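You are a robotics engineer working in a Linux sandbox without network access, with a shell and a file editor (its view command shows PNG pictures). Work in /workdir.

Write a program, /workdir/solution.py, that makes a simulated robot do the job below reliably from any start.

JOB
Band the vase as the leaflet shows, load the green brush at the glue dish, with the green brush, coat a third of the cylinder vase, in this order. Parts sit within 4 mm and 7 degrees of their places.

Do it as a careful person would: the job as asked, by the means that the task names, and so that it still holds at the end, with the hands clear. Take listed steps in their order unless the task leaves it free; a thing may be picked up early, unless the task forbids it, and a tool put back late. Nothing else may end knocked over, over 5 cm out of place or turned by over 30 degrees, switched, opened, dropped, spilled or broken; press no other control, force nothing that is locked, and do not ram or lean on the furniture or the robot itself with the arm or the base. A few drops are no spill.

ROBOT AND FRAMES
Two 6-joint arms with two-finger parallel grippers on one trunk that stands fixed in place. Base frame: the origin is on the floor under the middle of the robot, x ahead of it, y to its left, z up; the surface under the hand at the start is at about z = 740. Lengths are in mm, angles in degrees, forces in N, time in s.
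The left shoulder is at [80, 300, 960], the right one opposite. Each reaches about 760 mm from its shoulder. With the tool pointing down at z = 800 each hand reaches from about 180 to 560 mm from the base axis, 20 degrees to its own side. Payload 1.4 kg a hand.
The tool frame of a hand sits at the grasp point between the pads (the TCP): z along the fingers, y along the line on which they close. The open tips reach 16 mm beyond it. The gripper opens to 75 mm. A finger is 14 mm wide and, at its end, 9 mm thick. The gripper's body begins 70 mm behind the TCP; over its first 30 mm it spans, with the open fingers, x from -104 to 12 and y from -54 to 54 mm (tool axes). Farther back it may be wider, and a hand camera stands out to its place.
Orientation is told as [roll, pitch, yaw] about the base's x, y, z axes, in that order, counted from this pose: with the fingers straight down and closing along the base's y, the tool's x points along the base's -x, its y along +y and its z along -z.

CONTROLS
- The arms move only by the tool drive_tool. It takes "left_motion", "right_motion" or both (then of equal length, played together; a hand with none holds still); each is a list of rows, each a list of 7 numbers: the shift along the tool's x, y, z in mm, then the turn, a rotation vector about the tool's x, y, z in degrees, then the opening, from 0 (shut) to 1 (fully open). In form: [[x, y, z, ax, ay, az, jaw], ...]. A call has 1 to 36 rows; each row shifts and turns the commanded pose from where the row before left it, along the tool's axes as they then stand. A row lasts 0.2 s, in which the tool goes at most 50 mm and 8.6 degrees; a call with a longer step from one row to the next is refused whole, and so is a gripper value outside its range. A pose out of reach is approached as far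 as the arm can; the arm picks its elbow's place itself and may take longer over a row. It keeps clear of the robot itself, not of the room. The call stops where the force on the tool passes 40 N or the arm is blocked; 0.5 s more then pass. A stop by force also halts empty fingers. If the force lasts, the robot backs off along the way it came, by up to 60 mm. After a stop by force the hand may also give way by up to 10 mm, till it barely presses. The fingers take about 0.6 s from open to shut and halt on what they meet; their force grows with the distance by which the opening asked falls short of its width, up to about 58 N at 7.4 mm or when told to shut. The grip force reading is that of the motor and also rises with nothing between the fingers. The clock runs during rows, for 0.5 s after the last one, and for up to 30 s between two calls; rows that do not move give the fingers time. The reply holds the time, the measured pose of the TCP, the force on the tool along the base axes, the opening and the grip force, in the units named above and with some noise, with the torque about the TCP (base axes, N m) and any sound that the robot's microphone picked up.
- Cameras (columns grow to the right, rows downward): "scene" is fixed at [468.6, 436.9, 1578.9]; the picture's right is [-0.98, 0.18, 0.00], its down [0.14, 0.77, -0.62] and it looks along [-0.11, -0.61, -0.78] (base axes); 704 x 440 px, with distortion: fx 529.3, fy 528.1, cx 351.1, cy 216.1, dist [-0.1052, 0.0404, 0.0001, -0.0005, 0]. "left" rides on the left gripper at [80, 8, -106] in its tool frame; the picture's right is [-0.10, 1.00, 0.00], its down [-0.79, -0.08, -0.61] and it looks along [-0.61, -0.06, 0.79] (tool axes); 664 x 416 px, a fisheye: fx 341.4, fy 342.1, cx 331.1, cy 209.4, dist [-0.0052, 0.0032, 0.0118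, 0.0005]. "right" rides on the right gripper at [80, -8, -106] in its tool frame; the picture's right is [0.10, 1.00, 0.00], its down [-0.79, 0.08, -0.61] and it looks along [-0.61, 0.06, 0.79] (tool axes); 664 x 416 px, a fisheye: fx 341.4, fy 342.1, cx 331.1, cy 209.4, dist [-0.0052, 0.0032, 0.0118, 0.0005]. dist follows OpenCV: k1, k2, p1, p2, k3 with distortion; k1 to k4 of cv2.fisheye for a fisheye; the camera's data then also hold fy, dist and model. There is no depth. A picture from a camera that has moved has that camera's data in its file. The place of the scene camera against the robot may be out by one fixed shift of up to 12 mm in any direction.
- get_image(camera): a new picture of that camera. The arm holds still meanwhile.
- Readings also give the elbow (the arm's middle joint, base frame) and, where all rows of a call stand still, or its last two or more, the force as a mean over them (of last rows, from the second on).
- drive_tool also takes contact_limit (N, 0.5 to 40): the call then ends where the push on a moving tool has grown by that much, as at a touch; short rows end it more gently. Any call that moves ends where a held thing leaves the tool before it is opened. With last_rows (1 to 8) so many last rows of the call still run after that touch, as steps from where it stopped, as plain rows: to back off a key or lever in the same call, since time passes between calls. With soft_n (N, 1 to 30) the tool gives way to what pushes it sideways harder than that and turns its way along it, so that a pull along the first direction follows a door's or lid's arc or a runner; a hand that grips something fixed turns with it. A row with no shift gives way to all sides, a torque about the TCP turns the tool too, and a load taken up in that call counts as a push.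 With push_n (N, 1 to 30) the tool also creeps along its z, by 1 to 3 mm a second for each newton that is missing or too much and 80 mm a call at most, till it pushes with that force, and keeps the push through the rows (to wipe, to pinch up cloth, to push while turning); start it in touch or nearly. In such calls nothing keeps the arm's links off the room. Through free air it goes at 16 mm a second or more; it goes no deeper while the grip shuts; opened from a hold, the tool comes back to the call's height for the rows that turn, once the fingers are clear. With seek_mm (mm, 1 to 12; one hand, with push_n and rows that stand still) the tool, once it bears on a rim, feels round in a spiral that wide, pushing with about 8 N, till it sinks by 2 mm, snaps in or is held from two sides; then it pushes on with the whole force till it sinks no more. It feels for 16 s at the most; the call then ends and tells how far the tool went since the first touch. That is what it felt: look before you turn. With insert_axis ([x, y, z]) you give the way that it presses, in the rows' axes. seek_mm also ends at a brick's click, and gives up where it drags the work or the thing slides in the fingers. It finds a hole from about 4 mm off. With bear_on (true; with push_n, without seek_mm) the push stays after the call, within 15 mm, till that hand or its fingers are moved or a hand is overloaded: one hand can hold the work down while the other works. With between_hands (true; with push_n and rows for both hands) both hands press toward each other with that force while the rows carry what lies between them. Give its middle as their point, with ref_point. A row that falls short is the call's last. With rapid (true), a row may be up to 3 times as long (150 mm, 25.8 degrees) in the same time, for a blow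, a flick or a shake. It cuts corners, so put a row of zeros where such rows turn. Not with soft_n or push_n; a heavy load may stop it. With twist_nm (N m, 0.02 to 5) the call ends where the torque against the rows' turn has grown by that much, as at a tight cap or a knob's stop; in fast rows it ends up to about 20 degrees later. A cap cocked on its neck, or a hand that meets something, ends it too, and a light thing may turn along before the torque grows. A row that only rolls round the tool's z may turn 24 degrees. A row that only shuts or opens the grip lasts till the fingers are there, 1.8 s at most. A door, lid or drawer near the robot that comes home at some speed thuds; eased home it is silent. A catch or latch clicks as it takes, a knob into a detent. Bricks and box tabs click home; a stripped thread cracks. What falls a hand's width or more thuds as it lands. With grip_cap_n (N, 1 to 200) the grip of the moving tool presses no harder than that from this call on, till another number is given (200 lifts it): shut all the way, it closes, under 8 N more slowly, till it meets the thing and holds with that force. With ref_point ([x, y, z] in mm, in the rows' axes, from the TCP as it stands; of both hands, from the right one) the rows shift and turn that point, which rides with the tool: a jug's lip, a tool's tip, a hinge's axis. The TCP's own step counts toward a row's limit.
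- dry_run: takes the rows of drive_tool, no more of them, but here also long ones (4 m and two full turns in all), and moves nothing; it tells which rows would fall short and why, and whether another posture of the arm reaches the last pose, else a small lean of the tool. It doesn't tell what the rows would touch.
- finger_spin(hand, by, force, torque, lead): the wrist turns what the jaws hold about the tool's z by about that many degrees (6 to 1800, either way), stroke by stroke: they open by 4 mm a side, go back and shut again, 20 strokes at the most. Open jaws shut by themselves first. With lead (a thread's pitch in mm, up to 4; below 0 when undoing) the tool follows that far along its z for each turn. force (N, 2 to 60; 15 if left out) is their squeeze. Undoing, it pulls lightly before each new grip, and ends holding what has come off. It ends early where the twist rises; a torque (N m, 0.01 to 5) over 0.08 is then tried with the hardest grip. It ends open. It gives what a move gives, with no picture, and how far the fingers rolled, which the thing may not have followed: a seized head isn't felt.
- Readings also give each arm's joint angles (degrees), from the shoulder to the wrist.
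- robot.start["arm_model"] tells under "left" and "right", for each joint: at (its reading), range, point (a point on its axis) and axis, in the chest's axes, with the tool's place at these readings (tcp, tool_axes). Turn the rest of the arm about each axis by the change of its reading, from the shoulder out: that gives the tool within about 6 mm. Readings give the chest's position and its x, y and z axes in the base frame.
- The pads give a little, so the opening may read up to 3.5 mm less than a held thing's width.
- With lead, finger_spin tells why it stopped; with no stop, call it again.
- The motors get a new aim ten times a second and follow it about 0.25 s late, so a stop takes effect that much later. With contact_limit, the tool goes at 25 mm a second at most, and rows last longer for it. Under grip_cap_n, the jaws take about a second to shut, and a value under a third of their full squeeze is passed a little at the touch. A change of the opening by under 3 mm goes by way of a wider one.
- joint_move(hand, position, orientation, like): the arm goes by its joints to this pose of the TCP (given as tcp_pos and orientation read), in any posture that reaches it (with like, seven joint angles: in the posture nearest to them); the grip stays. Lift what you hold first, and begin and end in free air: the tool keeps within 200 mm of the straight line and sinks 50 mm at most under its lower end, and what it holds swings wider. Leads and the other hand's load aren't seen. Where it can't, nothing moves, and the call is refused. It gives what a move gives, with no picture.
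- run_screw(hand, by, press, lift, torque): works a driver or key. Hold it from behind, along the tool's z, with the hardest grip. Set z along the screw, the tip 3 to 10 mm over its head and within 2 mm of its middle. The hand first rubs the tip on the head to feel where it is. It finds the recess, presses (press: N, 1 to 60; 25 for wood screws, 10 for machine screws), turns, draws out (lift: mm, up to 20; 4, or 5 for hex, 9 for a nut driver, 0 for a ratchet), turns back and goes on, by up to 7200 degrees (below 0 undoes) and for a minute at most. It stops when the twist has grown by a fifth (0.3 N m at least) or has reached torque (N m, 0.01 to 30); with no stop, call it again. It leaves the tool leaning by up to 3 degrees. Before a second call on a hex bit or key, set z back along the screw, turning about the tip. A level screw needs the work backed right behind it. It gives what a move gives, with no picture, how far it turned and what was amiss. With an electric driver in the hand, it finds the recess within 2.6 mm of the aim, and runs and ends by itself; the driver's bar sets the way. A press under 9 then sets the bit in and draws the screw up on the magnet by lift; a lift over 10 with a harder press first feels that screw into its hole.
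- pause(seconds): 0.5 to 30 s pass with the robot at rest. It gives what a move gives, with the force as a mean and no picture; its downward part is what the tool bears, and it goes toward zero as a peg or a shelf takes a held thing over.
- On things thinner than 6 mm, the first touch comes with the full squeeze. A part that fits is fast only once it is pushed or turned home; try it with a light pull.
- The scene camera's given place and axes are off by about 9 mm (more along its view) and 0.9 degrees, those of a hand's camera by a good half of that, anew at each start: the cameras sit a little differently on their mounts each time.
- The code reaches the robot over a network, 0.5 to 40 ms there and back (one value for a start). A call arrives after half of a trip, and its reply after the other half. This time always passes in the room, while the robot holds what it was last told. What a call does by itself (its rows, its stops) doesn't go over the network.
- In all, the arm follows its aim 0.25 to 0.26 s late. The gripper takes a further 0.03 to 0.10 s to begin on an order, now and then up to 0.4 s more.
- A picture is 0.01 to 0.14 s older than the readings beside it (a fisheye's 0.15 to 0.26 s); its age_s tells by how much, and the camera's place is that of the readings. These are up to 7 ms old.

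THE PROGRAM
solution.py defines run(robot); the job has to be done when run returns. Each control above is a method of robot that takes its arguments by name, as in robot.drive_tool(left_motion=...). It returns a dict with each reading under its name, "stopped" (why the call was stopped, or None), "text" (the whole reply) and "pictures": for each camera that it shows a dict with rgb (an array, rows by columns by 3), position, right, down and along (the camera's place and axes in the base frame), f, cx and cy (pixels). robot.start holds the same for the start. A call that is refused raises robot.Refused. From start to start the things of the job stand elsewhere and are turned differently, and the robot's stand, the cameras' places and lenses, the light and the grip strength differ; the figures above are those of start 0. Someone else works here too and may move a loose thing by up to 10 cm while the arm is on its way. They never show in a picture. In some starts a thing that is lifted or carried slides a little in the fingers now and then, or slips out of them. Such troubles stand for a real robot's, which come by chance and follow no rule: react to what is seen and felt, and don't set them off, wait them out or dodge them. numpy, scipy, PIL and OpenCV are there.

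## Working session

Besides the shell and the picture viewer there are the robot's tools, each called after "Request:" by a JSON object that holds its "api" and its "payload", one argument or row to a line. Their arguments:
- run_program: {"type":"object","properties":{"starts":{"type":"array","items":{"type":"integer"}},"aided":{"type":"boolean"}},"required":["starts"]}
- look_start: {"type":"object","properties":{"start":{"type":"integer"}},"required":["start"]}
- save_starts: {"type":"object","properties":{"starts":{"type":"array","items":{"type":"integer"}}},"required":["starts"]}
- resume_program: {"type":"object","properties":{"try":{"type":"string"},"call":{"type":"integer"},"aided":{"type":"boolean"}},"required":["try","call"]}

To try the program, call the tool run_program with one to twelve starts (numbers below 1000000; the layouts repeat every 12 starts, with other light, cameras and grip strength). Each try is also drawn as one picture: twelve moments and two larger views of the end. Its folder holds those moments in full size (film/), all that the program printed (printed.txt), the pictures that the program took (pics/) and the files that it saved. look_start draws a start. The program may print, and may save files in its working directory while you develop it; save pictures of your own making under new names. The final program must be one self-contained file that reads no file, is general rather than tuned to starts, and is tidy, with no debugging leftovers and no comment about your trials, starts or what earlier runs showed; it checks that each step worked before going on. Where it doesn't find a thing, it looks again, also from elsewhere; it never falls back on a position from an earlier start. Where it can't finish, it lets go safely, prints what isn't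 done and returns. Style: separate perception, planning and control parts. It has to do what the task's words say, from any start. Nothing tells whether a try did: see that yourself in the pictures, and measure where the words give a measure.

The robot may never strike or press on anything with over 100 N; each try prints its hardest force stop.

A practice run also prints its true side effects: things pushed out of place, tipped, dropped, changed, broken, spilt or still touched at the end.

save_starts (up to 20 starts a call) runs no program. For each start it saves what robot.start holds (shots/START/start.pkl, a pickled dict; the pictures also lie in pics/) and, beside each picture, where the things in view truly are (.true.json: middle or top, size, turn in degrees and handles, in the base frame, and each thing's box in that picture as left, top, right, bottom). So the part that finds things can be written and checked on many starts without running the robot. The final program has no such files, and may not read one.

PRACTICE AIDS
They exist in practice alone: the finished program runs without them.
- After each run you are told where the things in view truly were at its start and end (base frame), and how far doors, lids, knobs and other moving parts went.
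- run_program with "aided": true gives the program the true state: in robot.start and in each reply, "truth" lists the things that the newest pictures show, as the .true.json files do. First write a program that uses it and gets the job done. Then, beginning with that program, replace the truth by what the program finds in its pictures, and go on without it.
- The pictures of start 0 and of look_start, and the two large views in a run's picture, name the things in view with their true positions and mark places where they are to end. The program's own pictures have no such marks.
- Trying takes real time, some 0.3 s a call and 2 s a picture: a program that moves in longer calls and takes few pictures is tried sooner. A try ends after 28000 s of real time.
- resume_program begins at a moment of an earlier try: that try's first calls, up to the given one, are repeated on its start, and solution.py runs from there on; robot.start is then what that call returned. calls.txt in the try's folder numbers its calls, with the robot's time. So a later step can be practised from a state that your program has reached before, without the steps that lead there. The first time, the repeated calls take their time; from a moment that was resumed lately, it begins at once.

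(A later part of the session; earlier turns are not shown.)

```bash
cd /workdir; cat src/36_search.py src/40_calibration.py
```

```text
# ======================================================================================
# Perception: searching for things
# ======================================================================================

AREA_LOW, AREA_HIGH = np.array([100.0, -560.0]), np.array([900.0, 560.0])


def level_grid(low, high, spacing, z):
    """Points on a level, by rows of y and columns of x."""
    xs, ys = np.meshgrid(np.arange(low[0], high[0], spacing), np.arange(low[1], high[1], spacing))
    return np.stack([xs, ys, np.full(xs.shape, z)], axis=-1)


def find_board(views):
    """Roughly the board's pose, with its y away from the robot."""
    spacing = 4.0
    grid = level_grid(AREA_LOW, AREA_HIGH, spacing, BOARD_Z)
    evidence = np.zeros(grid.shape[:2], np.float32)
    for view in views:
        pixels = view.project(grid)
        light, blue, green = np.moveaxis(view.sample(view.colour, pixels), -1, 0)
        felt = (blue > 0.16 * light) & (light > 0.22) & (np.abs(green) < 0.1 * light)
        evidence += (felt - 0.6 * (light > 0.7) * ~felt) * view.sees(grid, pixels)
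    offsets = level_grid((-232, -232), (233, 233), spacing, 0)
    best, board = -np.inf, None
    for yaw in np.arange(-180, 0, 1.5):
        inside = np.clip((BOARD_HALF - np.abs(local(flat_pose(0, 0, 0, yaw), offsets)[..., :2])).min(-1) / spacing, 0, 1)
        scores = cv2.filter2D(np.clip(evidence, -1, 1), -1, (inside / inside.sum()).astype(np.float32), borderType=cv2.BORDER_CONSTANT)
        if scores.max() > best:
            best, board = scores.max(), flat_pose(*grid.reshape(-1, 3)[scores.argmax()], yaw)
    return board


USUAL_EYE = np.array([220.0, 0.0, 300.0])
CHANCE_SUPPORT = 0.2


def frames_of(rotations, positions):
    frames = np.zeros(np.shape(positions)[:-1] + (4, 4)) + np.eye(4)
    frames[..., :3, :3], frames[..., :3, 3] = rotations, positions
    return frames


def turns(vectors):
    return Rotation.from_rotvec(vectors, degrees=True).as_matrix()


def beyond_board(board, places):
    """How far places lie outside the board, and which way."""
    on_board = local(board, places)[..., :2]
    beyond = (on_board - np.clip(on_board, -BOARD_HALF, BOARD_HALF)) @ board[:3, :2].T
    return np.linalg.norm(beyond, axis=-1), unit(beyond)


def on_ground(board, places):
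    return np.c_[places[:, :2], np.where(beyond_board(board, places)[0] > 0, TABLE_Z, BOARD_Z)]


def standing(board, places, radius):
    """Poses of a round thing that stands at these places: on the board, on the table, or aslant on the board's edge."""
    gap, outward = beyond_board(board, places)
    slope = np.arcsin((BOARD_Z - TABLE_Z) / (radius + gap)) * ((gap > 0) & (gap < radius))
    height = np.where(gap > 0, TABLE_Z + radius * np.sin(slope), BOARD_Z)
    return frames_of(turns(np.cross(Z, outward) * slope[:, None] / RAD), np.c_[places[:, :2], height])


def lying(places, yaws):
    """Level poses at all these places with all these headings."""
    return frames_of(turns(np.outer(yaws, Z)), np.repeat(places[:, None], len(yaws), axis=1)).reshape(-1, 4, 4)


def toppled(board, leaflet):
    """Poses of the vase lying flat or leaning on the leaflet."""
    ground = on_ground(board, level_grid(AREA_LOW, AREA_HIGH, 10.0, TABLE_Z).reshape(-1, 3))
    poses = [lying(ground, np.arange(0, 360, 15)) @ pose(turn(90 * Y), (-VASE.height / 2, 0, VASE.radius))]
    if leaflet is not None:
        bases = lying(ground[np.abs(local(leaflet, ground)[:, 1] + 50) < 75], heading(leaflet[:3, 1]) + np.arange(-60, 61, 12))
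        for tilt in range(20, 76, 7):
            leaning = bases @ pose(turn(tilt * Y), VASE.radius * math.sin(tilt * RAD) * Z)
            rim = local(leaflet @ LEAFLET_SHEET, (leaning @ (0, 0, VASE.height, 1))[:, :3])
            poses.append(leaning[(np.abs(rim[:, 2] - 18) < 16) & (np.abs(rim[:, 0]) < LEAFLET_HALF_WIDTH + 20)])
    return np.concatenate(poses)


def most_coloured(views, places, colour, count):
    """The places that show most of a colour, in the views that see them."""
    total, seen = np.zeros(len(places)), np.zeros(len(places))
    for view in views:
        pixels = view.project(places)
        visible = view.sees(places, pixels)
        total += visible * colour(*view.sample(view.colour, pixels).T)
        seen += visible
    return places[np.argsort(-total / (seen + 0.7))[:count]]


def rough_scores(views, kind, frames, count, reach):
    """For many poses of a thing, how much better than chance some of its outline points find an edge within reach."""
    outline = kind.shape(USUAL_EYE)
    outline = outline.only(np.linspace(0, len(outline.points) - 1, min(count, len(outline.points))).astype(int))
    scores = np.zeros(len(frames))
    for view, first in itertools.product(views, range(0, len(frames), 4000)):
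        batch = frames[first:first + 4000]
        rotations, origins = batch[:, :3, :3], batch[:, :3, 3]
        if kind.radius:
            axes = rotations[:, :, 2]
            across = unit(np.cross(axes, view.eye - origins))
            rotations = np.stack([np.cross(across, axes), across, axes], axis=-1)
        points, tangents, outward = (part @ np.swapaxes(rotations, 1, 2) for part in (outline.points, outline.tangents, outline.outward))
        points = points + origins[:, None]
        pixels = view.project(points)
        visible = view.sees(points, pixels)
        along = unit(view.project((points + tangents)[visible]) - pixels[visible])
        facing = np.sign(dot(np.cross(tangents[visible], points[visible] - view.eye), outward[visible]))
        normals = along[:, ::-1] * [1, -1] * facing[:, None]
        which = np.nonzero(visible)
        strength = np.max([view.edge_strength(pixels[visible] + offset * normals, normals, outline.change[which[1]].astype(np.float32))
                           for offset in np.arange(-reach, reach + 1, 2)], axis=0)
        sureness = strength ** 2 / (strength ** 2 + outline.contrast[which[1]] ** 2)
        scores[first:first + 4000] += np.bincount(which[0], sureness - CHANCE_SUPPORT, len(batch))
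    return scores


def merit(match):
    return (match.support - CHANCE_SUPPORT) * math.sqrt(match.seen)


def search(views, kind, frames, spread, count=4):
    """Matches of a thing near the few of these poses that the pictures bear out best, the best first."""
    frames = frames[np.argsort(-rough_scores(views, kind, frames, 16, 2))[:300]]
    steps = np.random.default_rng(0).normal(0, np.multiply(spread, 0.6), (6, len(frames), 6)).reshape(-1, 6)
    frames = np.tile(frames, (6, 1, 1))
    frames = frames_of(turns(steps[:, 3:]) @ frames[:, :3, :3], frames[:, :3, 3] + steps[:, :3])
    frames = frames[np.argsort(-rough_scores(views, kind, frames, 64, 1))]
    matches = []
    while len(frames) and len(matches) < count:
        matches.append(align(views, kind.shape, frames[0], spread, 150))
        long_axis = 2 if kind.radius else 0
        alike = (np.linalg.norm(frames[:, :3, 3] - frames[0, :3, 3], axis=1) < 14) & (frames[:, :3, long_axis] @ frames[0, :3, long_axis] > 0.9)
        frames = frames[~alike]
    return sorted(matches, key=merit, reverse=True)


def likely_poses(views, kind, board, leaflet):
    """Poses in which a thing may rest, and how far its true pose may be from the nearest of them."""
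    places = level_grid(AREA_LOW, AREA_HIGH, 5.0, TABLE_Z).reshape(-1, 3)
    if leaflet is not None:
        places = places[np.any(np.abs(local(leaflet, places)[:, :2] - (0, 95)) > (LEAFLET_HALF_WIDTH, 95), axis=1)]
    if kind is LEAFLET:
        places = carry(board, level_grid((-160, 105), (160, 235), 6.0, TABLE_Z - BOARD_Z).reshape(-1, 3))
        return lying(places, heading(board[:3, 0]) + np.arange(-15, 16, 2)), (4, 4, 1, 0.3, 0.3, 1.2)
    if kind is DISH:
        places = on_ground(board, places) + GLUE_LEVEL * Z
        places = most_coloured(views, places, lambda light, blue, green: light * (abs(blue - 0.085 * light) < 0.045 * light), 900)
        return lying(places - GLUE_LEVEL * Z, np.arange(0, 180, 7.5)), (3, 3, 1, 0.3, 0.3, 4)
    if kind is BRUSH:
        places = np.vstack([places + (dx, dx, z) for dx in (0, 2.5) for z in (6, 14, 22, 31)])
        places = most_coloured(views, places, lambda light, blue, green: np.minimum(green, 0.06), 400)
        return lying(places, np.arange(0, 360, 4)), (4, 4, 4, 3, 3, 2.5)
    slant = 200 / (kind.radius + kind.height)
    return standing(board, places, kind.radius), (3, 3, 2, slant, slant, 0)



# ======================================================================================
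# Perception: where the hands and cameras truly are
# ======================================================================================

BACKLASH = np.array([0.135, 0.04, 0.0, 0.07, 0.095, 0.2])
JOINT_FLEX = np.array([0.0, 0.0, -0.05, 0.5, 0.9, 0.0])
ARM_SPREAD = np.array([1.0, 1.0, 1.0, 2.0, 2.0, 2.8,        # the joints' zeros
                       0.0, 0.1, 0.15, 0.3, 0.3, 0.0,       # their flex, per N m
                       1.0, 1.0, 1.0, 0.35, 0.35, 0.35,     # the camera on its mount
                       5.0, 4.0, 3.0, 0.4, 0.6, 0.1]) + 1e-3  # the arm on the trunk
SCENE_SPREAD = np.array([9.0, 9.0, 10.0, 0.6, 0.6, 0.6])
POSTURE_SPREAD = np.array([0.6, 0.6, 0.6, 0.12, 0.12, 0.12])


@dataclass
class Posture:
    """An arm as its motors read, and on which side of its backlash (-1 to 1) each joint rests."""
    hand: str
    joints: np.ndarray
    side: np.ndarray = field(default_factory=lambda: np.zeros(6))
    opening: float = FULL_OPENING


class Calibration:
    """A Kalman filter over the arms' hidden errors, the scene camera's, and the board's place."""
    PART = {"left": slice(0, 24), "right": slice(24, 48), "scene": slice(48, 54), "board": slice(54, 57)}

    def __init__(self):
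        self.state = np.zeros(57)
        self.covariance = np.diag(np.r_[ARM_SPREAD, ARM_SPREAD, SCENE_SPREAD, 10, 10, 2.5] ** 2)
        self.mount = {hand: nominal_mount(hand) for hand in HANDS}
        self.mount_support = dict.fromkeys(HANDS, 0.0)
        self.board_settled = False

    @property
    def board(self):
        x, y, yaw = self.state[self.PART["board"]]
        return flat_pose(x, y, BOARD_Z, yaw)

    def frames(self, hand, joints, side=0.0):
        """The true frames of an arm's links and tool, for one posture or an array of them."""
        zeros, flex, mount, trunk = self.state[self.PART[hand]].reshape(4, 6)
        torques = gravity_torques(link_frames(hand, joints))
        frames = link_frames(hand, joints + zeros + (JOINT_FLEX + flex) * torques - BACKLASH * side)
        foot = pose(position=(60, 300 * SIDE[hand], 960))
        frames[..., 6, :, :] = frames[..., 6, :, :] @ nudged(self.mount[hand], mount) @ inverse(self.mount[hand])
        return nudged(foot, trunk) @ inverse(foot) @ frames

    def tool(self, posture):
        return self.frames(posture.hand, posture.joints, posture.side)[6]

    def joints_for(self, hand, tool, side=np.zeros(6), slack=0.0):
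        """The motor angles that truly put the tool at a pose, or None."""
        read = tool
        for _ in range(3):
            joints = solve_joints(hand, read, slack + 8)
            if joints is None:
                return None
            read = tool_pose(hand, joints) @ inverse(self.tool(Posture(hand, joints, side))) @ tool
        return solve_joints(hand, read, slack)

    def camera(self, view):
        """A camera's expected pose, and its step per unit of each number of the state."""
        posture, slopes = view.posture, np.zeros((6, len(self.state)))
        if posture is None:
            slopes[:, self.PART["scene"]] = np.eye(6)
            return nudged(view.given, self.state[self.PART["scene"]]), slopes
        camera = self.tool(posture) @ self.mount[posture.hand]
        frames = link_frames(posture.hand, posture.joints)
        joints = joint_jacobian(frames, camera[:3, 3])
        slopes[:, self.PART[posture.hand]] = np.c_[joints, joints * gravity_torques(frames), np.kron(np.eye(2), frames[-1][:3, :3]),
                                                   transport(frames[0][:3, 3], camera[:3, 3])]
        return camera, slopes

    def find_mount(self, view, posture):
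        """Learn where the camera sits on the hand from how it sees the fingers."""
        view.pose = nominal_mount(posture.hand)
        covariance = spread_about(pose(position=view.eye), (4.5, 3.5, 5.0, 0.3, 0.05, 0.3), pose())
        match = align([view], finger_shape(posture.hand, posture.opening), pose(), covariance, 900)
        if match.support > self.mount_support[posture.hand]:
            self.mount[posture.hand] = inverse(match.pose) @ view.pose
            self.mount_support[posture.hand] = match.support

    def learn(self, view):
        """Match the board in a view, update the state from it and set the view's true pose."""
        view.pose, slopes = self.camera(view)
        board = self.board
        about = transport(view.eye, board[:3, 3])
        seeming = -about @ slopes
        seeming[[0, 1, 5], np.arange(54, 57)] = 1
        own = np.diag(POSTURE_SPREAD ** 2) * (view.posture is not None)
        expected = seeming @ self.covariance @ seeming.T + about @ own @ about.T
        loose = np.trace(expected[:3, :3]) > 40
        match = align([view], board_shape, board, expected * 1.5, 1500 if loose else 100)
        if match.support < 0.5 or match.seen < (70 if loose else 30):
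            return False
        step = difference(match.pose, board)
        gain = np.linalg.solve(np.eye(6) + match.information @ expected / PIXEL_SPREAD ** 2, match.information / PIXEL_SPREAD ** 2)
        pull = np.linalg.solve(expected * 1.5 + 1e-6 * np.eye(6), step)
        pull = pull + gain @ (step - expected @ pull)
        if pull @ expected @ pull > 40:
            return False
        self.state = self.state + self.covariance @ seeming.T @ pull
        self.covariance = self.covariance - self.covariance @ seeming.T @ gain @ seeming @ self.covariance
        view.pose = nudged(self.camera(view)[0], -own @ about.T @ pull)
        return True

    def revise(self, view):
        """Set a view's pose by the board without learning from it. Tells whether the board was matched."""
        before = self.state, self.covariance
        matched = self.learn(view)
        self.state, self.covariance = before
        return matched

    def expect_board(self, views):
        """Forget the board's place, and take it roughly from some views."""
        part, board = self.PART["board"], find_board(views)
        self.state[part] = *board[:2, 3], heading(board[:3, 0])
        self.covariance[part] = self.covariance[:, part] = 0
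        self.covariance[part, part] = np.diag(np.square([25.0, 25.0, 3.5]))

    def settle_board(self, views):
        """Find the board's place from several views. It then counts as known, and all else is measured against it."""
        self.expect_board(views)
        before, outcomes = (self.state, self.covariance), []
        for first in range(len(views)):
            self.state, self.covariance = before
            outcomes.append((sum(self.learn(view) for view in views[first:] + views[:first]), self.state, self.covariance))
            if outcomes[-1][0] >= len(views) - 1:
                break
        _, self.state, covariance = max(outcomes, key=lambda outcome: outcome[0])
        across = covariance[:, self.PART["board"]]
        self.covariance = covariance - across @ np.linalg.solve(across[self.PART["board"]] + 1e-3 * np.eye(3), across.T)
        self.board_settled = True
```

```bash
cd /workdir; cat src/45_scene.py src/50_room.py src/52_plans.py
```

```text
# ======================================================================================
# Perception: where the things are
# ======================================================================================

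SURE_MERIT, SURE_SUPPORT, LEAST_SUPPORT = 4.3, 0.42, 0.33
LEVEL_SPREAD = np.array([3.0, 3.0, 0.8, 0.4, 0.4, 1.0])
ASLANT_SPREAD = np.array([3.0, 3.0, 2.0, 2.0, 2.0, 1.0])
LOOSE_SPREAD = np.array([4.0, 4.0, 4.0, 2.5, 2.5, 2.5])
GRIP_SPREAD = (2.5, 1.0, 2.5, 1.5, 4.0, 1.5)


def align_thing(views, kind, places, spread, rolls=(0,)):
    """The best match of a thing near its believed place; for the brush, of several turns about its length."""
    guesses = [places[kind] @ pose(turn(roll * X)) for roll in rolls]
    matches = [align(views, shape_among([kind], {**places, kind: guess}), guess, spread, 200) for guess in guesses]
    return max(matches, key=lambda match: match.support)


def anchored(view, shape, frame, spread):
    """A copy of a view that is placed by how it sees a shape with a known pose, and how well that was seen."""
    match, view = align([view], shape, frame, spread, 600), copy.copy(view)
    view.pose = frame @ inverse(match.pose) @ view.pose
    return view, match.support * (match.seen > 20)


class Scene:
    """The believed poses of the things that are at rest and not lost."""

    def __init__(self):
        self.calibration = Calibration()
        self.places = {}
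        self.traces = {}
        self.seated = set()

    def lose(self, kind, place):
        self.places.pop(kind, None)
        self.seated.discard(kind)
        self.traces[kind] = place

    def lift(self, kind):
        """Note that a thing is no longer at rest, and give where it was."""
        self.lose(kind, self.places[kind])
        return self.traces[kind]

    def last_seen(self, kinds):
        """The place on the ground near which one of these things was last seen, or None."""
        for kind in kinds:
            if kind in self.traces:
                return on_ground(self.calibration.board, self.traces[kind][None, :3, 3])[0]
        return None

    def ground(self):
        return [TABLE, BOARD_SOLIDS[0].at(self.calibration.board)]

    def solids(self, without=()):
        rests = [solid.at(self.calibration.board) for solid in BOARD_SOLIDS[1:]]
        return rests + [solid.at(place) for kind, place in self.places.items() if kind not in without for solid in kind.solids]

    def unexplored(self, missing):
        """Solids that cover all places where the missing things may stand."""
        heights = [kind.height + SEATS[VASE].rest * (kind is VASE and kind in self.traces) for kind in missing]
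        solids = [block((-420, -200, 0), (320, 200, max(height, DISH_HEIGHT) + 5)) for height in heights]
        if LEAFLET in missing:
            solids.append(block((-330, -20, -200), (330, 320, 0)).at(pose(position=(0, 135, -8)) @ LEAFLET_SHEET))
        return [replace(solid.at(self.calibration.board), opaque=False) for solid in solids]

    def is_level(self, place):
        ground = on_ground(self.calibration.board, place[None, :3, 3])[0]
        return tilt_of(place) < 3.5 and abs(place[2, 3] - ground[2]) < 4.5

    def levelled(self, place):
        ground = on_ground(self.calibration.board, place[None, :3, 3])[0]
        return flat_pose(*ground, heading(place[:3, 0]))

    def find(self, views, kinds):
        """Search the pictures for some things, and note those that are found beyond doubt."""
        board, found = self.calibration.board, []
        for kind in sorted(kinds, key=KINDS.index):
            leaflet = self.places.get(LEAFLET)
            matches = search(views, kind, *likely_poses(views, kind, board, leaflet))
            if kind is VASE and merit(matches[0]) < 1.4 * SURE_MERIT:
                matches += search(views, kind, toppled(board, leaflet), np.full(6, 4.0))
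            if kind is BRUSH:
                matches = [align_thing(views, kind, {kind: matches[0].pose}, ASLANT_SPREAD, range(-75, 91, 15))]
            sure = [match for match in matches if merit(match) > SURE_MERIT and match.support > SURE_SUPPORT]
            if kind is LEAFLET and sure:
                self.places[kind] = self.levelled(sure[0].pose)
            found += [(kind, match) for match in sure]
        for kind, match in sorted(found, key=lambda entry: -entry[1].support):
            taken = [other.middle(place) for other, place in self.places.items() if other.radius]
            if kind not in self.places and all(length(kind.middle(match.pose) - middle) > 20 for middle in taken if kind.radius):
                self.places[kind] = match.pose
                self.confirm(views, kind)
        for kind, seat in SEATS.items():
            if kind in kinds and kind not in self.places and seat.base in self.tower():
                self.check_seat(views, kind, SURE_SUPPORT)

    def tower(self):
        """The pedestal and the parts that have been seen to sit on it."""
        return [kind for kind in (PEDESTAL, *SEATS) if kind in self.places and (kind is PEDESTAL or kind in self.seated)]

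    def confirm(self, views, kind, spread=None):
        """Look for a thing at its believed place and correct that. A thing that is not there counts as lost."""
        group = self.tower() if kind in self.tower() else [kind]
        guess = before = self.places[group[0]]
        usual = LOOSE_SPREAD if kind is BRUSH else ASLANT_SPREAD
        if kind is not BRUSH and self.is_level(before):
            guess, usual = self.levelled(before), LEVEL_SPREAD
        match = align(views, shape_among(group, self.places), guess, usual if spread is None else spread, 500)
        there = match.support > LEAST_SUPPORT and match.seen > 20
        for member in group:
            if there:
                self.places[member] = match.pose @ inverse(before) @ self.places[member]
            else:
                self.lift(member)
        return there

    def check_seat(self, views, kind, least_support=LEAST_SUPPORT):
        """See how a part that has been let go sits on its base. A part that is not there counts as lost."""
        seat, tower = SEATS[kind], self.tower()
        seated = self.places[seat.base] @ pose(position=seat.rest * Z)
        places = {**self.places, kind: seated}
        views = [anchored(view, shape_among(tower, places), places[PEDESTAL], (3, 3, 2, 0.6, 0.6, 0.5))[0] for view in views]
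        heights = np.r_[seat.rest, np.arange(seat.rest + 7, seat.mouth + 4, 7)]
        guesses = [self.places[seat.base] @ pose(position=height * Z) for height in heights]
        matches = [align_thing(views, kind, {**places, kind: guess}, (1.5, 1.5, 2, 2, 2, 0)) for guess in guesses]
        best = max(matches, key=lambda match: match.support + 0.05 * (match is matches[0]))
        self.lose(kind, seated)
        if best.support > least_support and best.seen > 15:
            off_seat = inverse(seated) @ best.pose
            if length(off_seat[:3, 3]) < 2.5 + 1.5 * seat.slack and tilt_of(off_seat) < 5:
                self.seated.add(kind)
            self.places[kind] = seated if kind in self.seated else best.pose
        return kind in self.seated

    def in_hand(self, views, kind, tool, guess, spread):
        """A held thing's pose in the tool frame, or None where the pictures do not show it there."""
        places = {**self.places, kind: tool @ guess}
        matches = []
        for wider in (1, 3):
            matches.append(align_thing(views, kind, places, spread_about(tool, np.multiply(spread, (wider, 1, wider, 1, wider, 1)), places[kind])))
            if matches[-1].support > 0.55:
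                break
        best = max(matches, key=lambda match: match.support)
        return inverse(tool) @ best.pose if best.support > LEAST_SUPPORT and best.seen > 20 else None

    def from_aside(self, view, posture, kind, guess, spread):
        """Another camera's view of a hand, placed by the fingers, and the held thing's pose in the tool frame; or None."""
        tool = self.calibration.tool(posture)
        view, support = anchored(view, gripper_shape(posture.hand, posture.opening), tool, (5, 5, 5, 0.6, 0.6, 0.6))
        in_hand = self.in_hand([view], kind, tool, guess, spread) if support > LEAST_SUPPORT else None
        return None if in_hand is None else (view, in_hand)


def bristle_tint(view, brush):
    """The logarithm of blue over red on the flat of the bristles, which glue turns from yellow to pale blue; None where it is hidden."""
    bristles = carry(brush, box_points(range(86, 102), range(-5, 6), [0]))
    if view.sees(bristles).mean() < 0.9:
        return None
    red, _, blue = view.sample(view.rgb, view.project(bristles)).mean(axis=0) * view.white
    return math.log(blue / red)


class Approach:
    """Follows a held part and the mouth that it is to enter. Each camera compares the two for itself,
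    so that the cameras' own places do not matter."""

    def __init__(self, scene, kind, in_hand):
        self.scene, self.kind, self.seat = scene, kind, SEATS[kind]
        self.seen = {hand: (in_hand, scene.places[self.seat.base]) for hand in HANDS}

    def measure(self, views, tool, doubt):
        """From the part's foot to the mouth, and the turn that makes their axes parallel; or None."""
        base, offsets, weights, leans, lean_weights = self.seat.base, [], [], [], []
        for hand, view in views.items():
            in_hand, base_pose = self.seen[hand]
            shift = base_pose @ inverse(self.scene.places[base])
            places = {kind: shift @ self.scene.places[kind] for kind in self.scene.tower()} | {self.kind: tool @ in_hand}
            mouth = pose(position=carry(base_pose, self.seat.mouth * Z))
            priors = {self.kind: np.diag(np.square([doubt, doubt, doubt, 1.5, 1.5, 0])),
                      base: spread_about(mouth, (doubt, doubt, doubt, 0.4, 0.4, 0), base_pose)}
            part, target = (align_thing([view], kind, places, prior) for kind, prior in priors.items())
            if min(part.support, target.support) < LEAST_SUPPORT or min(part.seen, target.seen) < 15:
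                continue
            self.seen[hand] = inverse(tool) @ part.pose, target.pose
            foot, mouth = part.pose[:3, 3], carry(target.pose, self.seat.mouth * Z)
            along = (mouth - view.eye) / 140
            covariance = (part.covariance_at(foot, priors[self.kind] * 4) + target.covariance_at(mouth, priors[base] * 4)
                          + (0.04 * np.eye(3) + 0.5 * np.outer(along, along)) * (along @ along))
            offsets.append(mouth - foot)
            weights.append(np.linalg.inv(covariance))
            leans.append(turn_between(part.pose[:3, 2], target.pose[:3, 2]))
            lean_weights.append(np.outer(unit(along), unit(along)) + 0.25 * np.eye(3))
        return (weighted_mean(offsets, weights), weighted_mean(leans, lean_weights)) if offsets else None


def weighted_mean(vectors, weights):
    return np.linalg.solve(np.sum(weights, axis=0), np.einsum("kij,kj->i", weights, vectors))


# ======================================================================================
# Planning: what is in the way, and ways around it
# ======================================================================================

TABLE = block((-2000, -2000, 0), (2000, 2000, TABLE_Z))
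TRUNK = [block((-300, -410, 858), (163, 410, 897)), block((-300, -200, 0), (110, 200, 860)), block((-150, -60, 890), (40, 60, 1700)),
         *(drum(58, 890, 1015).at(flat_pose(65, 300 * side, 0)) for side in (-1, 1))]


def ball_distance(points, balls):
    squares = dot(points, points)[..., None] - 2 * points @ balls[:, :3].T + dot(balls[:, :3], balls[:, :3])
    return (np.sqrt(np.abs(squares)) - balls[:, 3]).min(-1)


@dataclass
class Space:
    """The room as one arm finds it. `on_tool` is balls in its tool frame, `other_arm` balls in the base frame."""
    calibration: Calibration
    hand: str
    on_tool: np.ndarray
    ground: list
    solids: list
    other_arm: np.ndarray

    def joints_for(self, tool, slack=0.0):
        return self.calibration.joints_for(self.hand, tool, slack=slack)

    def tool_at(self, joints):
        return self.calibration.frames(self.hand, joints)[..., 6, :, :]

    def balls_at(self, joints):
        return body_balls(self.calibration.frames(self.hand, joints), self.on_tool)

    def clearance(self, joints, grace=0.0):
        """The least gap to anything, for one posture or an array of them. Small parts may be nearer the ground by `grace`."""
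        balls = self.balls_at(joints)
        centres, radii = balls[..., :3], balls[..., 3]
        gaps = np.min([solid.distance(centres) for solid in self.ground], axis=0) + grace * (radii < 9.5)
        gaps = np.min([gaps, ball_distance(centres, self.other_arm) - 10] + [solid.distance(centres) for solid in self.solids], axis=0)
        free = len(ARM_BALLS[1]) + len(ARM_BALLS[2])
        gaps[..., free:] = np.min([gaps[..., free:]] + [solid.distance(centres[..., free:, :]) for solid in TRUNK], axis=0)
        return (gaps - radii).min(-1)

    def effort(self, tools, least_gap=4.0, grace=0.0):
        """How awkward some poses of the tool are together: infinite where one is out of reach or too near something."""
        postures = []
        for tool in tools:
            postures.append(self.joints_for(tool))
            if postures[-1] is None:
                return math.inf
        postures = np.array(postures)
        gap = self.clearance(postures, grace).min()
        if gap < least_gap:
            return math.inf
        margins = np.minimum(postures - JOINT_LOW, JOINT_HIGH - postures).min(0)
        cramped = np.maximum((8, 8, 25, 10, 12, 8) - margins, 0).sum()
        return max(22 - gap, 0) + 0.6 * cramped + 0.04 * np.abs(postures[:, 4:] - JOINT_ZERO[4:]).mean(0) @ (2, 1)

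    def in_sight(self, eye, point):
        """Whether nothing stands between an eye and the surroundings of a point."""
        sight = np.linspace(eye, point + 75 * unit(eye - point), 14)
        gaps = [solid.distance(sight) for solid in self.solids + TRUNK if solid.opaque] + [ball_distance(sight, self.other_arm)]
        return np.min(gaps) > 15

    def line(self, start, tool, slack=1.5):
        """Postures that take the tool straight from a posture to a pose, or None."""
        origin = self.tool_at(start)
        step = difference(tool, origin)
        count = math.ceil(max(length(step[:3]) / 12, length(step[3:]) / 4, 1))
        path = [start] + [self.joints_for(blend(origin, tool, k / count), slack) for k in range(1, count + 1)]
        return None if any(joints is None for joints in path) else np.array(path)

    def is_clear(self, corners, margin):
        """Whether a way keeps its margin, which may shrink toward ends that are themselves near something."""
        path = spaced(np.array(corners), 1.5)
        gaps = self.clearance(path)
        travel = np.r_[0, np.cumsum(joint_travel(np.diff(path, axis=0)))]
        needed = np.minimum(gaps[0] - 1.5 + 0.7 * travel, gaps[-1] - 1.5 + 0.7 * (travel[-1] - travel))
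        return bool(np.all(gaps >= np.minimum(needed, margin)))

    def route(self, start, goal, margin=22.0):
        """A short clear way between two postures, or None."""
        if self.is_clear([start, goal], margin):
            return spaced(np.array([start, goal]), 2.0)
        rng = np.random.default_rng(0)
        for scatter in (8, 16, 30):
            shares = np.sort(rng.uniform(0, 1, (150, 2, 1)), axis=1)
            bends = rng.normal(0, scatter, (150, 1, 6)) + rng.normal(0, scatter / 2, (150, 2, 6)) + scatter * UPWARD
            stops = np.clip(start + (goal - start) * shares + bends, JOINT_LOW, JOINT_HIGH)
            ways = [np.array([start, *pair, goal]) for pair in stops[self.clearance(stops).min(1) > margin]]
            for way in sorted(ways, key=lambda w: joint_travel(np.diff(w, axis=0)).sum())[:40]:
                if self.is_clear(way, margin):
                    return spaced(way, 2.0)
        return None


UPWARD = np.array([0, -0.7, -0.2, 0.3, 0, 0])


def joint_travel(change):
    """How far a change of posture moves the hand, counted in degrees of the shoulder."""
    return np.linalg.norm(change * np.array([1, 1, 1, 0.6, 0.5, 0.3]), axis=-1)


def spaced(corners, spacing):
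    """Postures at even steps along a way that is given by its corners."""
    legs = [np.linspace(a, b, math.ceil(joint_travel(b - a) / spacing + 1e-6) + 1)[1:] for a, b in zip(corners, corners[1:])]
    return np.vstack([corners[:1], *legs])


# ======================================================================================
# Planning: where to look from
# ======================================================================================

def bearing_from(hand, point):
    return heading(np.asarray(point) - (60, 300 * SIDE[hand], 0))


def joint_margin(joints):
    return float(np.minimum(joints - JOINT_LOW, JOINT_HIGH - joints).min())


def viewpoints(space, point, distance, elevation, bearing=None):
    """Postures from which the hand's camera has a point in plain view, those nearest to the wish first."""
    mount = space.calibration.mount[space.hand]
    aim = mount[:3, :3] @ turn(15 * X) @ Z
    ahead = bearing_from(space.hand, point)
    bearing = ahead if bearing is None else bearing
    options = itertools.product(ahead + np.arange(-100, 101, 12.5), range(-30, 70, 8), (1.0, 1.2, 1.45, 1.8))
    def cost(option):
        yaw, tilt, farther = option
        return abs(wrap(yaw - bearing)) * 0.6 + abs(67 - tilt - elevation) + 60 * (farther - 1)
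    for yaw, tilt, farther in sorted(options, key=cost):
        rotation = tool_rotation(yaw, tilt)
        eye = point - rotation @ aim * distance * farther
        joints = space.joints_for(pose(rotation, eye - rotation @ mount[:3, 3]))
        if joints is not None and joint_margin(joints) > 3 and space.clearance(joints) > 25 and space.in_sight(eye, point):
            yield joints


def parking_pose(hand):
    return pose(tool_rotation(0), (275, 320 * SIDE[hand], 985))


def lookouts(board, near=None):
    """The rounds of a search, each a list of looks: hand, point, distance and elevation."""
    rounds = [(("right", 0, 0, 380, 55), ("right", 170, -20, 330, 75), ("left", 0, 0, 380, 55), ("left", -250, 0, 330, 55)),
              (("left", -120, -90, 300, 70), ("left", -330, 110, 300, 45), ("right", 220, 90, 300, 60)),
              (("right", -120, 100, 330, 45), ("right", 260, -90, 300, 80), ("left", 120, -110, 330, 60))]
    if near is not None:
        yield [(hand, near, 320, 55) for hand in HANDS]
    for looks in rounds:
        yield [(hand, carry(board, (x, y, 0)), distance, elevation) for hand, x, y, distance, elevation in looks]
```

```bash
cd /workdir; cat src/54_grasps.py src/56_brushwork.py
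```

```text
# ======================================================================================
# Planning: how to take the parts and where to build
# ======================================================================================

HOVER, LIFT = 22.0, 35.0
FINGER_GRACE = 12.0
SPINS = np.arange(0, 360, 10.0)


@dataclass
class Grasp:
    """How to take a thing: its pose in the tool frame, the fingers' opening on it and before it,
    from how far back along them to come, and how the hand's camera may correct that pose."""
    in_hand: np.ndarray
    width: float
    dislike: float = 0.0
    opening: float = FULL_OPENING
    hand: str = ""
    stand_off: float = 60.0
    spread: tuple = GRIP_SPREAD


def hold(tilt, height, in_tool):
    """A round thing's pose in the frame of a tilted tool, where its axis at some height passes a point."""
    return pose(position=in_tool) @ inverse(pose(tool_rotation(0, tilt), height * Z))


def clasps(kind):
    """The ways to hold a round thing across its middle."""
    if kind is VASE:
        for tilt in (25, 35, 45, 55):
            under_palm = (60 - kind.radius * math.sin(tilt * RAD)) / math.cos(tilt * RAD)
            yield Grasp(hold(tilt, kind.height - under_palm, -2 * X), kind.grip_width, abs(tilt - 27) / 5)
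        for tilt, height in itertools.product((63, 70, 77, 84, 88, 92), (64, 72, 80)):
            yield Grasp(hold(tilt, height, 7 * Z - 2 * X), kind.grip_width, tilt / 6)
    else:
        for tilt, higher in itertools.product((-15, -5, 5, 15, 25, 35, 45), (0, 3)):
            yield Grasp(hold(tilt, max(kind.height - 1, 19) + higher, -4 * X), kind.grip_width, abs(tilt - 30) / 4 + higher)


def pinches(band):
    """The ways to hold a band by its wall, which need less room but only serve to move it."""
    for tilt, side in itertools.product((-20, -10, 5, 20), (-1, 1)):
        yield Grasp(hold(tilt, 20, side * (band.radius - 2) * Y - 4 * X), 4.0, abs(tilt - 10) / 6, opening=30.0)


def squared(kind, in_hand, grasp):
    """A thing's pose in the tool frame once the closing fingers have pushed it square between them."""
    axis = in_hand[:3, 2 if kind.radius else 0]
    turned = pose(turn(turn_between(axis, axis * (1, 0, 1)))) @ in_hand
    return shifted(turned, Y * (grasp.in_hand[1, 3] - turned[1, 3]))


def spun(frame, spin):
    return frame @ pose(turn(spin * Z))


def depth_of_reach(kind, in_hand):
    """How far a held part can follow its axis into its seat before the vase's top nears the palm."""
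    seat = SEATS[kind]
    depths = np.arange(seat.mouth - seat.rest, 0, -2.0)
    if seat.base is not VASE:
        return depths[0]
    hand = np.vstack([PLATE_BALLS, HOUSING_BALLS])
    gaps = [(drum(VASE.radius, -200, depth).at(in_hand).distance(hand[:, :3]) - hand[:, 3]).min() for depth in depths]
    return depths[np.argmax(np.array(gaps) > 3)]


def best_arrival(space, in_hand, frame, depth):
    """The least effort and the spin with which a held round thing can come down its axis to below a frame."""
    def effort(spin):
        end = spun(frame, spin) @ pose(position=-depth * Z) @ inverse(in_hand)
        return space.effort([shifted(end, (depth + HOVER) * frame[:3, 2]), end, backed_off(end, 80)], grace=FINGER_GRACE)
    return min((effort(spin), spin) for spin in SPINS)


def seat_of(scene, kind, in_hand):
    """The frame of the mouth that a part's foot has to reach, and how far it then goes down."""
    seat = SEATS[kind]
    return scene.places[seat.base] @ pose(position=seat.mouth * Z), depth_of_reach(kind, in_hand)


def best_departure(space, kind, place, in_hand):
    """The least effort with which a round thing can be taken, and the spin and the stand-off for it."""
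    top = max(carry(place, kind.balls[:, :3])[:, 2] + kind.balls[:, 3])
    options = []
    for spin in SPINS:
        tool = spun(place, spin) @ inverse(in_hand)
        stand_off = float(np.clip((top + 35 - tool[2, 3]) / max(-tool[2, 2], 0.01), 60, 130))
        options.append((space.effort([tool, backed_off(tool, stand_off), shifted(tool, LIFT * Z)], grace=FINGER_GRACE), spin, stand_off))
    return min(options)


def plan_grasp(scene, kind, place, grasps, space_for, site=None):
    """The easiest grasp of a round thing with which it can also be put on a site or else on its seat; or None."""
    least, best = math.inf, None
    for grasp, hand in itertools.product(sorted(grasps, key=lambda grasp: grasp.dislike), HANDS):
        if grasp.dislike >= least:
            break
        effort, spin, stand_off = best_departure(space_for(hand, [kind], grasp.opening), kind, place, grasp.in_hand)
        effort += grasp.dislike
        if effort < least:
            goal, beside = ((site, 0.0), [kind]) if site is not None else (seat_of(scene, kind, grasp.in_hand), [kind, VASE])
            effort += best_arrival(space_for(hand, beside, grasp.opening), grasp.in_hand, *goal)[0]
        if effort < least:
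            least, best = effort, replace(grasp, in_hand=spun(grasp.in_hand, -spin), hand=hand, stand_off=stand_off)
    return best


def reach_from(hand, point):
    return length(np.subtract(point[:2], (60, 300 * SIDE[hand])))


def is_good_site(scene, place):
    """Whether the vase can be built up and coated on a pedestal that stands there."""
    before_leaflet = -local(scene.places[LEAFLET], place[:3, 3])[1]
    return (scene.is_level(place) and before_leaflet > 55
            and 330 < reach_from("right", place[:3, 3]) < 560 and 420 < reach_from("left", place[:3, 3]) < 670)


def free_sites(scene, kind, place):
    """Places on the board for a thing, first those with room, in easy reach and near to where it is."""
    points = carry(scene.calibration.board, level_grid((-160, -70), (161, 71), 14.0, 0).reshape(-1, 3))
    gaps = np.min([solid.distance(points + 8 * Z) for solid in scene.solids([kind])], axis=0) - kind.radius
    ways = np.linalg.norm(points - place[:3, 3], axis=1)
    right, left = (np.array([reach_from(hand, point) for point in points]) for hand in ("right", "left"))
    strains = np.maximum(right - 490, 0) + (np.maximum(left - 600, 0) if kind is PEDESTAL else np.maximum(260 - right, 0))
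    inside = np.all(np.abs(local(scene.calibration.board, points)[:, :2]) < BOARD_HALF - kind.radius - 4, axis=1)
    order = np.argsort(np.maximum(55 - gaps, 0) + 0.15 * ways + 0.5 * strains)
    sites = [flat_pose(*points[k]) for k in order if gaps[k] > 12 and inside[k]]
    return [site for site in sites if kind is not PEDESTAL or is_good_site(scene, site)]


def plan_move(scene, kind, space_for):
    """A grasp and a site that bring the pedestal to where the vase can be built, or a band to where it can be clasped."""
    for site in free_sites(scene, kind, scene.places[kind])[:24:3]:
        if kind is PEDESTAL or plan_grasp(scene, kind, site, clasps(kind), space_for):
            grasps = clasps(kind) if kind.height > WIDE_BAND.height else [*clasps(kind), *pinches(kind)]
            grasp = plan_grasp(scene, kind, scene.places[kind], grasps, space_for, site)
            if grasp:
                return grasp, site
    return None



# ======================================================================================
# Planning: how to hold the brush, dip it and stroke with it
# ======================================================================================

PAINTER, HELPER = "left", "right"
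PEN_TILT, PEN_STATION = 80.0, -62.0
END_ON_SPREAD = (2.0, 1.0, 0.0, 1.5, 3.0, 1.0)


def pen_grasps():
    """The painter's grasps: near the handle's end, with the brush nearly along the fingers and its flat face toward them."""
    poses = [pose(turn((PEN_TILT - 180) * Y) @ turn(roll * X), -3 * X) @ pose(position=-PEN_STATION * X) for roll in (90, -90)]
    return [Grasp(in_hand, 7.1, opening=40.0, hand=PAINTER, stand_off=70.0, spread=END_ON_SPREAD) for in_hand in poses]


def cross_grasps(scene, place, space_for):
    """The grasps across its handle with which the helper can take the brush from a place or lay it there, the easiest first."""
    grasps = []
    for opening in (34.0, 25.0, 19.0):
        space = space_for(HELPER, [BRUSH], opening)
        for station, flip, tilt in itertools.product((10, 22, -2, 32), (180, 0), (-8, 5, 18, 30, 40)):
            rotation, handle = tool_rotation(heading(place[:3, 0]) + flip, tilt), carry(place, station * X)
            tool = pose(rotation, handle - 4 * rotation[:, 2])
            fingers = carry_balls(tool, finger_balls(opening))
            ground = np.where(beyond_board(scene.calibration.board, fingers[:, :3])[0] < fingers[:, 3] + 2, BOARD_Z, TABLE_Z)
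            undersides = fingers[:, 2] - fingers[:, 3]
            rise = max((ground - undersides).max(), 0)
            if handle[2] - (undersides.min() + rise) > 3.5:
                tool = shifted(tool, max(rise - 1.5, 0) * Z)
                effort = space.effort([tool, backed_off(tool, 60), shifted(tool, LIFT * Z)], grace=FINGER_GRACE)
                dislike = effort + (34 - opening) / 1.5 + abs(station - 12) / 4 + abs(tilt - 15) / 8 + 3 * (flip == 0)
                grasps.append(Grasp(inverse(tool) @ place, 10.4, dislike, opening, HELPER))
    return sorted((grasp for grasp in grasps if grasp.dislike < math.inf), key=lambda grasp: grasp.dislike)


def plan_handover(held, grasps, space_for):
    """A pose of the brush at which it can pass from one grasp to one of some others, and that one; or None."""
    rng, options = np.random.default_rng(0), []
    for grasp, _ in itertools.product(grasps, range(2500)):
        yaw, slope, roll, *place = rng.uniform((-110, -20, -180, 270, -120, 850), (20, 50, 180, 500, 200, 1050))
        frame = pose(turn(yaw * Z) @ turn(slope * Y) @ turn(roll * X), place)
        margin = 25.0
        for each, share in itertools.product((held, grasp), (0, 1)):
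            if margin > 5:
                joints = solve_joints(each.hand, backed_off(frame @ inverse(each.in_hand), share * each.stand_off))
                margin = min(margin, 0 if joints is None else joint_margin(joints))
        if margin > 5:
            options.append((margin, frame, grasp))
    spaces = {hand: space_for(hand, [BRUSH], 12) for hand in HANDS}

    def effort(frame, grasp):
        room = min(solid.distance(carry(frame, BRUSH.balls[:, :3])).min() for solid in spaces[PAINTER].solids + spaces[PAINTER].ground)
        total = grasp.dislike + (frame[2, 3] - TABLE_Z) / 40 + max(60 - room, 0)
        for one, other in ((held, grasp), (grasp, held)):
            joints, tool = spaces[other.hand].joints_for(frame @ inverse(other.in_hand)), frame @ inverse(one.in_hand)
            if joints is None or room < 35:
                return math.inf
            space = replace(spaces[one.hand], on_tool=hand_balls(one.hand, one.opening))
            tools = [tool, backed_off(tool, one.stand_off)]
            total += space.effort(tools, least_gap=18) / 2
            total += replace(space, other_arm=spaces[other.hand].balls_at(joints)).effort(tools, least_gap=2) / 2
        return total

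    efforts = [(effort(*option[1:]), *option[1:]) for option in sorted(options, key=lambda option: -option[0])[:150]]
    least, frame, grasp = min(efforts, key=lambda entry: entry[0], default=(math.inf, None, None))
    return (frame, grasp) if least < math.inf else None


def tip_frame(in_hand):
    """The frame of the brush's tip in the painter's tool frame: x along the brush, z up the bristles' width."""
    along = in_hand[:3, 0]
    up = unit(np.cross(along, Y))
    return pose(np.c_[along, np.cross(up, along), up], carry(in_hand, BRUSH_TIP * X))


def pointing(tip, yaw, slope, roll=0.0):
    return pose(turn(yaw * Z) @ turn(slope * Y) @ turn(roll * X), tip)


def brush_space(space, in_hand):
    """The painter's room where the bristles are meant to touch."""
    return replace(space, on_tool=np.vstack([hand_balls(PAINTER, 8), carry_balls(in_hand, BRUSH.balls[:-3])]))


def showing_postures(space, in_hand):
    """The painter's postures in which the flat of the bristles is turned to the helper, always in the same order."""
    for height, reach, slope, yaw in itertools.product((1010, 1060), (430, 380, 490), (20, 32), (-36, -24, -48)):
        tool = pointing((reach, -40, height), yaw, slope) @ inverse(tip_frame(in_hand))
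        if space.effort([tool], least_gap=30) < math.inf:
            yield space.joints_for(tool)


DISH_FLOOR, ABOVE_DISH = 2.0, 45.0
BRUSH_PROFILE = np.vstack([np.linspace((0, 0, -10), (-28, 0, -10), 5), np.linspace((-35, 0, -8.6), (-62, 0, -4.8), 5),
                           np.linspace((-72, 0, -5.5), (-130, 0, -5.5), 6), [(0, 0, 10)]])


def room_in_dish(points):
    """How far points in the dish's frame are from its wall: inside of it or above it."""
    beyond = np.abs(points[:, :2]) - (GLUE_HALF - GLUE_CORNER)
    inside = GLUE_CORNER - np.linalg.norm(np.maximum(beyond, 0), axis=1) - np.minimum(beyond.max(1), 0)
    return np.maximum(inside - 4, points[:, 2] - DISH_HEIGHT).min()


def plan_dip(space, in_hand, dish):
    """The pose of the brush's tip, in the dish's frame, with its lower corner on the floor; or None."""
    space = replace(space, solids=[solid for solid in space.solids if solid.distance(carry(dish, 10 * Z)) > 0])
    options = []
    for swing, slope in itertools.product(range(-60, 61, 10), range(22, 63, 5)):
        yaw = bearing_from(PAINTER, dish[:3, 3]) + swing - heading(dish[:3, 0])
        corners = [pointing(along * direction(yaw) + DISH_FLOOR * Z, yaw, slope) for along in range(-10, 41, 5)]
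        tip = max((corner @ pose(position=BRUSH_HALF_WIDTH * Z) for corner in corners), key=lambda tip: room_in_dish(carry(tip, BRUSH_PROFILE)))
        room = room_in_dish(carry(tip, BRUSH_PROFILE))
        if room > 1:
            tool = dish @ tip @ inverse(tip_frame(in_hand))
            options.append((brush_space(space, in_hand).effort([tool, shifted(tool, ABOVE_DISH * Z)]) + 3 * max(9 - room, 0) + slope / 10, tip))
    least, tip = min(options, key=lambda option: option[0], default=(math.inf, None))
    return tip if least < math.inf else None


STRIPE = 12
STROKE_TOP, STROKE_BOTTOM = 120.0, 42.0
ANGLES_OF_ATTACK = [*itertools.product((14, 25, 36), (8, 18, 30, 42)), (50, 8), (50, 18)]
SKID = 0.3


@dataclass
class Stroke:
    """A stripe down the vase between its bands. The brush meets the glass at the grazing angle, whose sign tells from which side."""
    azimuth: float
    grazing: float
    slope: float
    effort: float = math.inf

    def tool(self, in_hand, vase, height, gap, back=0.0):
        """The tool's pose with the tip at a height on the vase and a gap from it, drawn back from there along the brush.

        The tip's edge lies along the glass, with its upper and its lower end pressed a little harder from stripe to stripe.
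        Pressed on, the tip skids some way round the vase, so it is aimed short of its stripe."""
        aim = self.azimuth - SKID * self.grazing
        tip = carry(vase, height * Z) + (VASE.radius + gap) * direction(aim)
        yaw = aim + math.copysign(90, self.grazing) + self.grazing
        roll = math.atan(math.sin(self.slope * RAD) * math.tan(self.grazing * RAD)) / RAD + (4 if self.azimuth // STRIPE % 2 else -4)
        return pointing(tip, yaw, self.slope, roll) @ pose(position=-back * X) @ inverse(tip_frame(in_hand))

    def pressing(self, in_hand, vase, height, harder):
        """The tool's pose that presses the tip on. High up the vase gives way; lower down the wrist has to, which it does sideways."""
        sideways = 1 + 4.5 * (STROKE_TOP - height) / (STROKE_TOP - STROKE_BOTTOM) + harder
        return self.tool(in_hand, vase, height, -4 - sideways, sideways * abs(math.sin(self.grazing * RAD)))

    def way_out(self, in_hand, vase, height):
        return [self.tool(in_hand, vase, height, 10), self.tool(in_hand, vase, height, 18, 45)]


def plan_stroke(space, in_hand, vase, azimuth):
    """The easiest stroke down a stripe; its effort is infinite where there is none."""
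    space, strokes = brush_space(space, in_hand), []
    for (grazing, slope), side in itertools.product(ANGLES_OF_ATTACK, (-1, 1)):
        stroke = Stroke(azimuth, side * grazing, slope)
        ends = [stroke.tool(in_hand, vase, height, gap, back) for gap, back in ((-10, 0), (18, 45)) for height in (STROKE_TOP, STROKE_BOTTOM)]
        stroke.effort = space.effort(ends, least_gap=8) + max(25 - grazing, 3 * (grazing - 25)) / 6 + slope / 5
        strokes.append(stroke)
    return min(strokes, key=lambda stroke: stroke.effort)


def plan_sweep(space, in_hand, vase, offset):
    """The azimuths of the stripes that the brush can reach, in their order round the vase from the side that faces away from the painter."""
    far_side = bearing_from(PAINTER, vase[:3, 3]) // STRIPE * STRIPE + offset
    return [azimuth for azimuth in far_side + np.arange(0, 360, STRIPE) if plan_stroke(space, in_hand, vase, azimuth).effort < math.inf]
```

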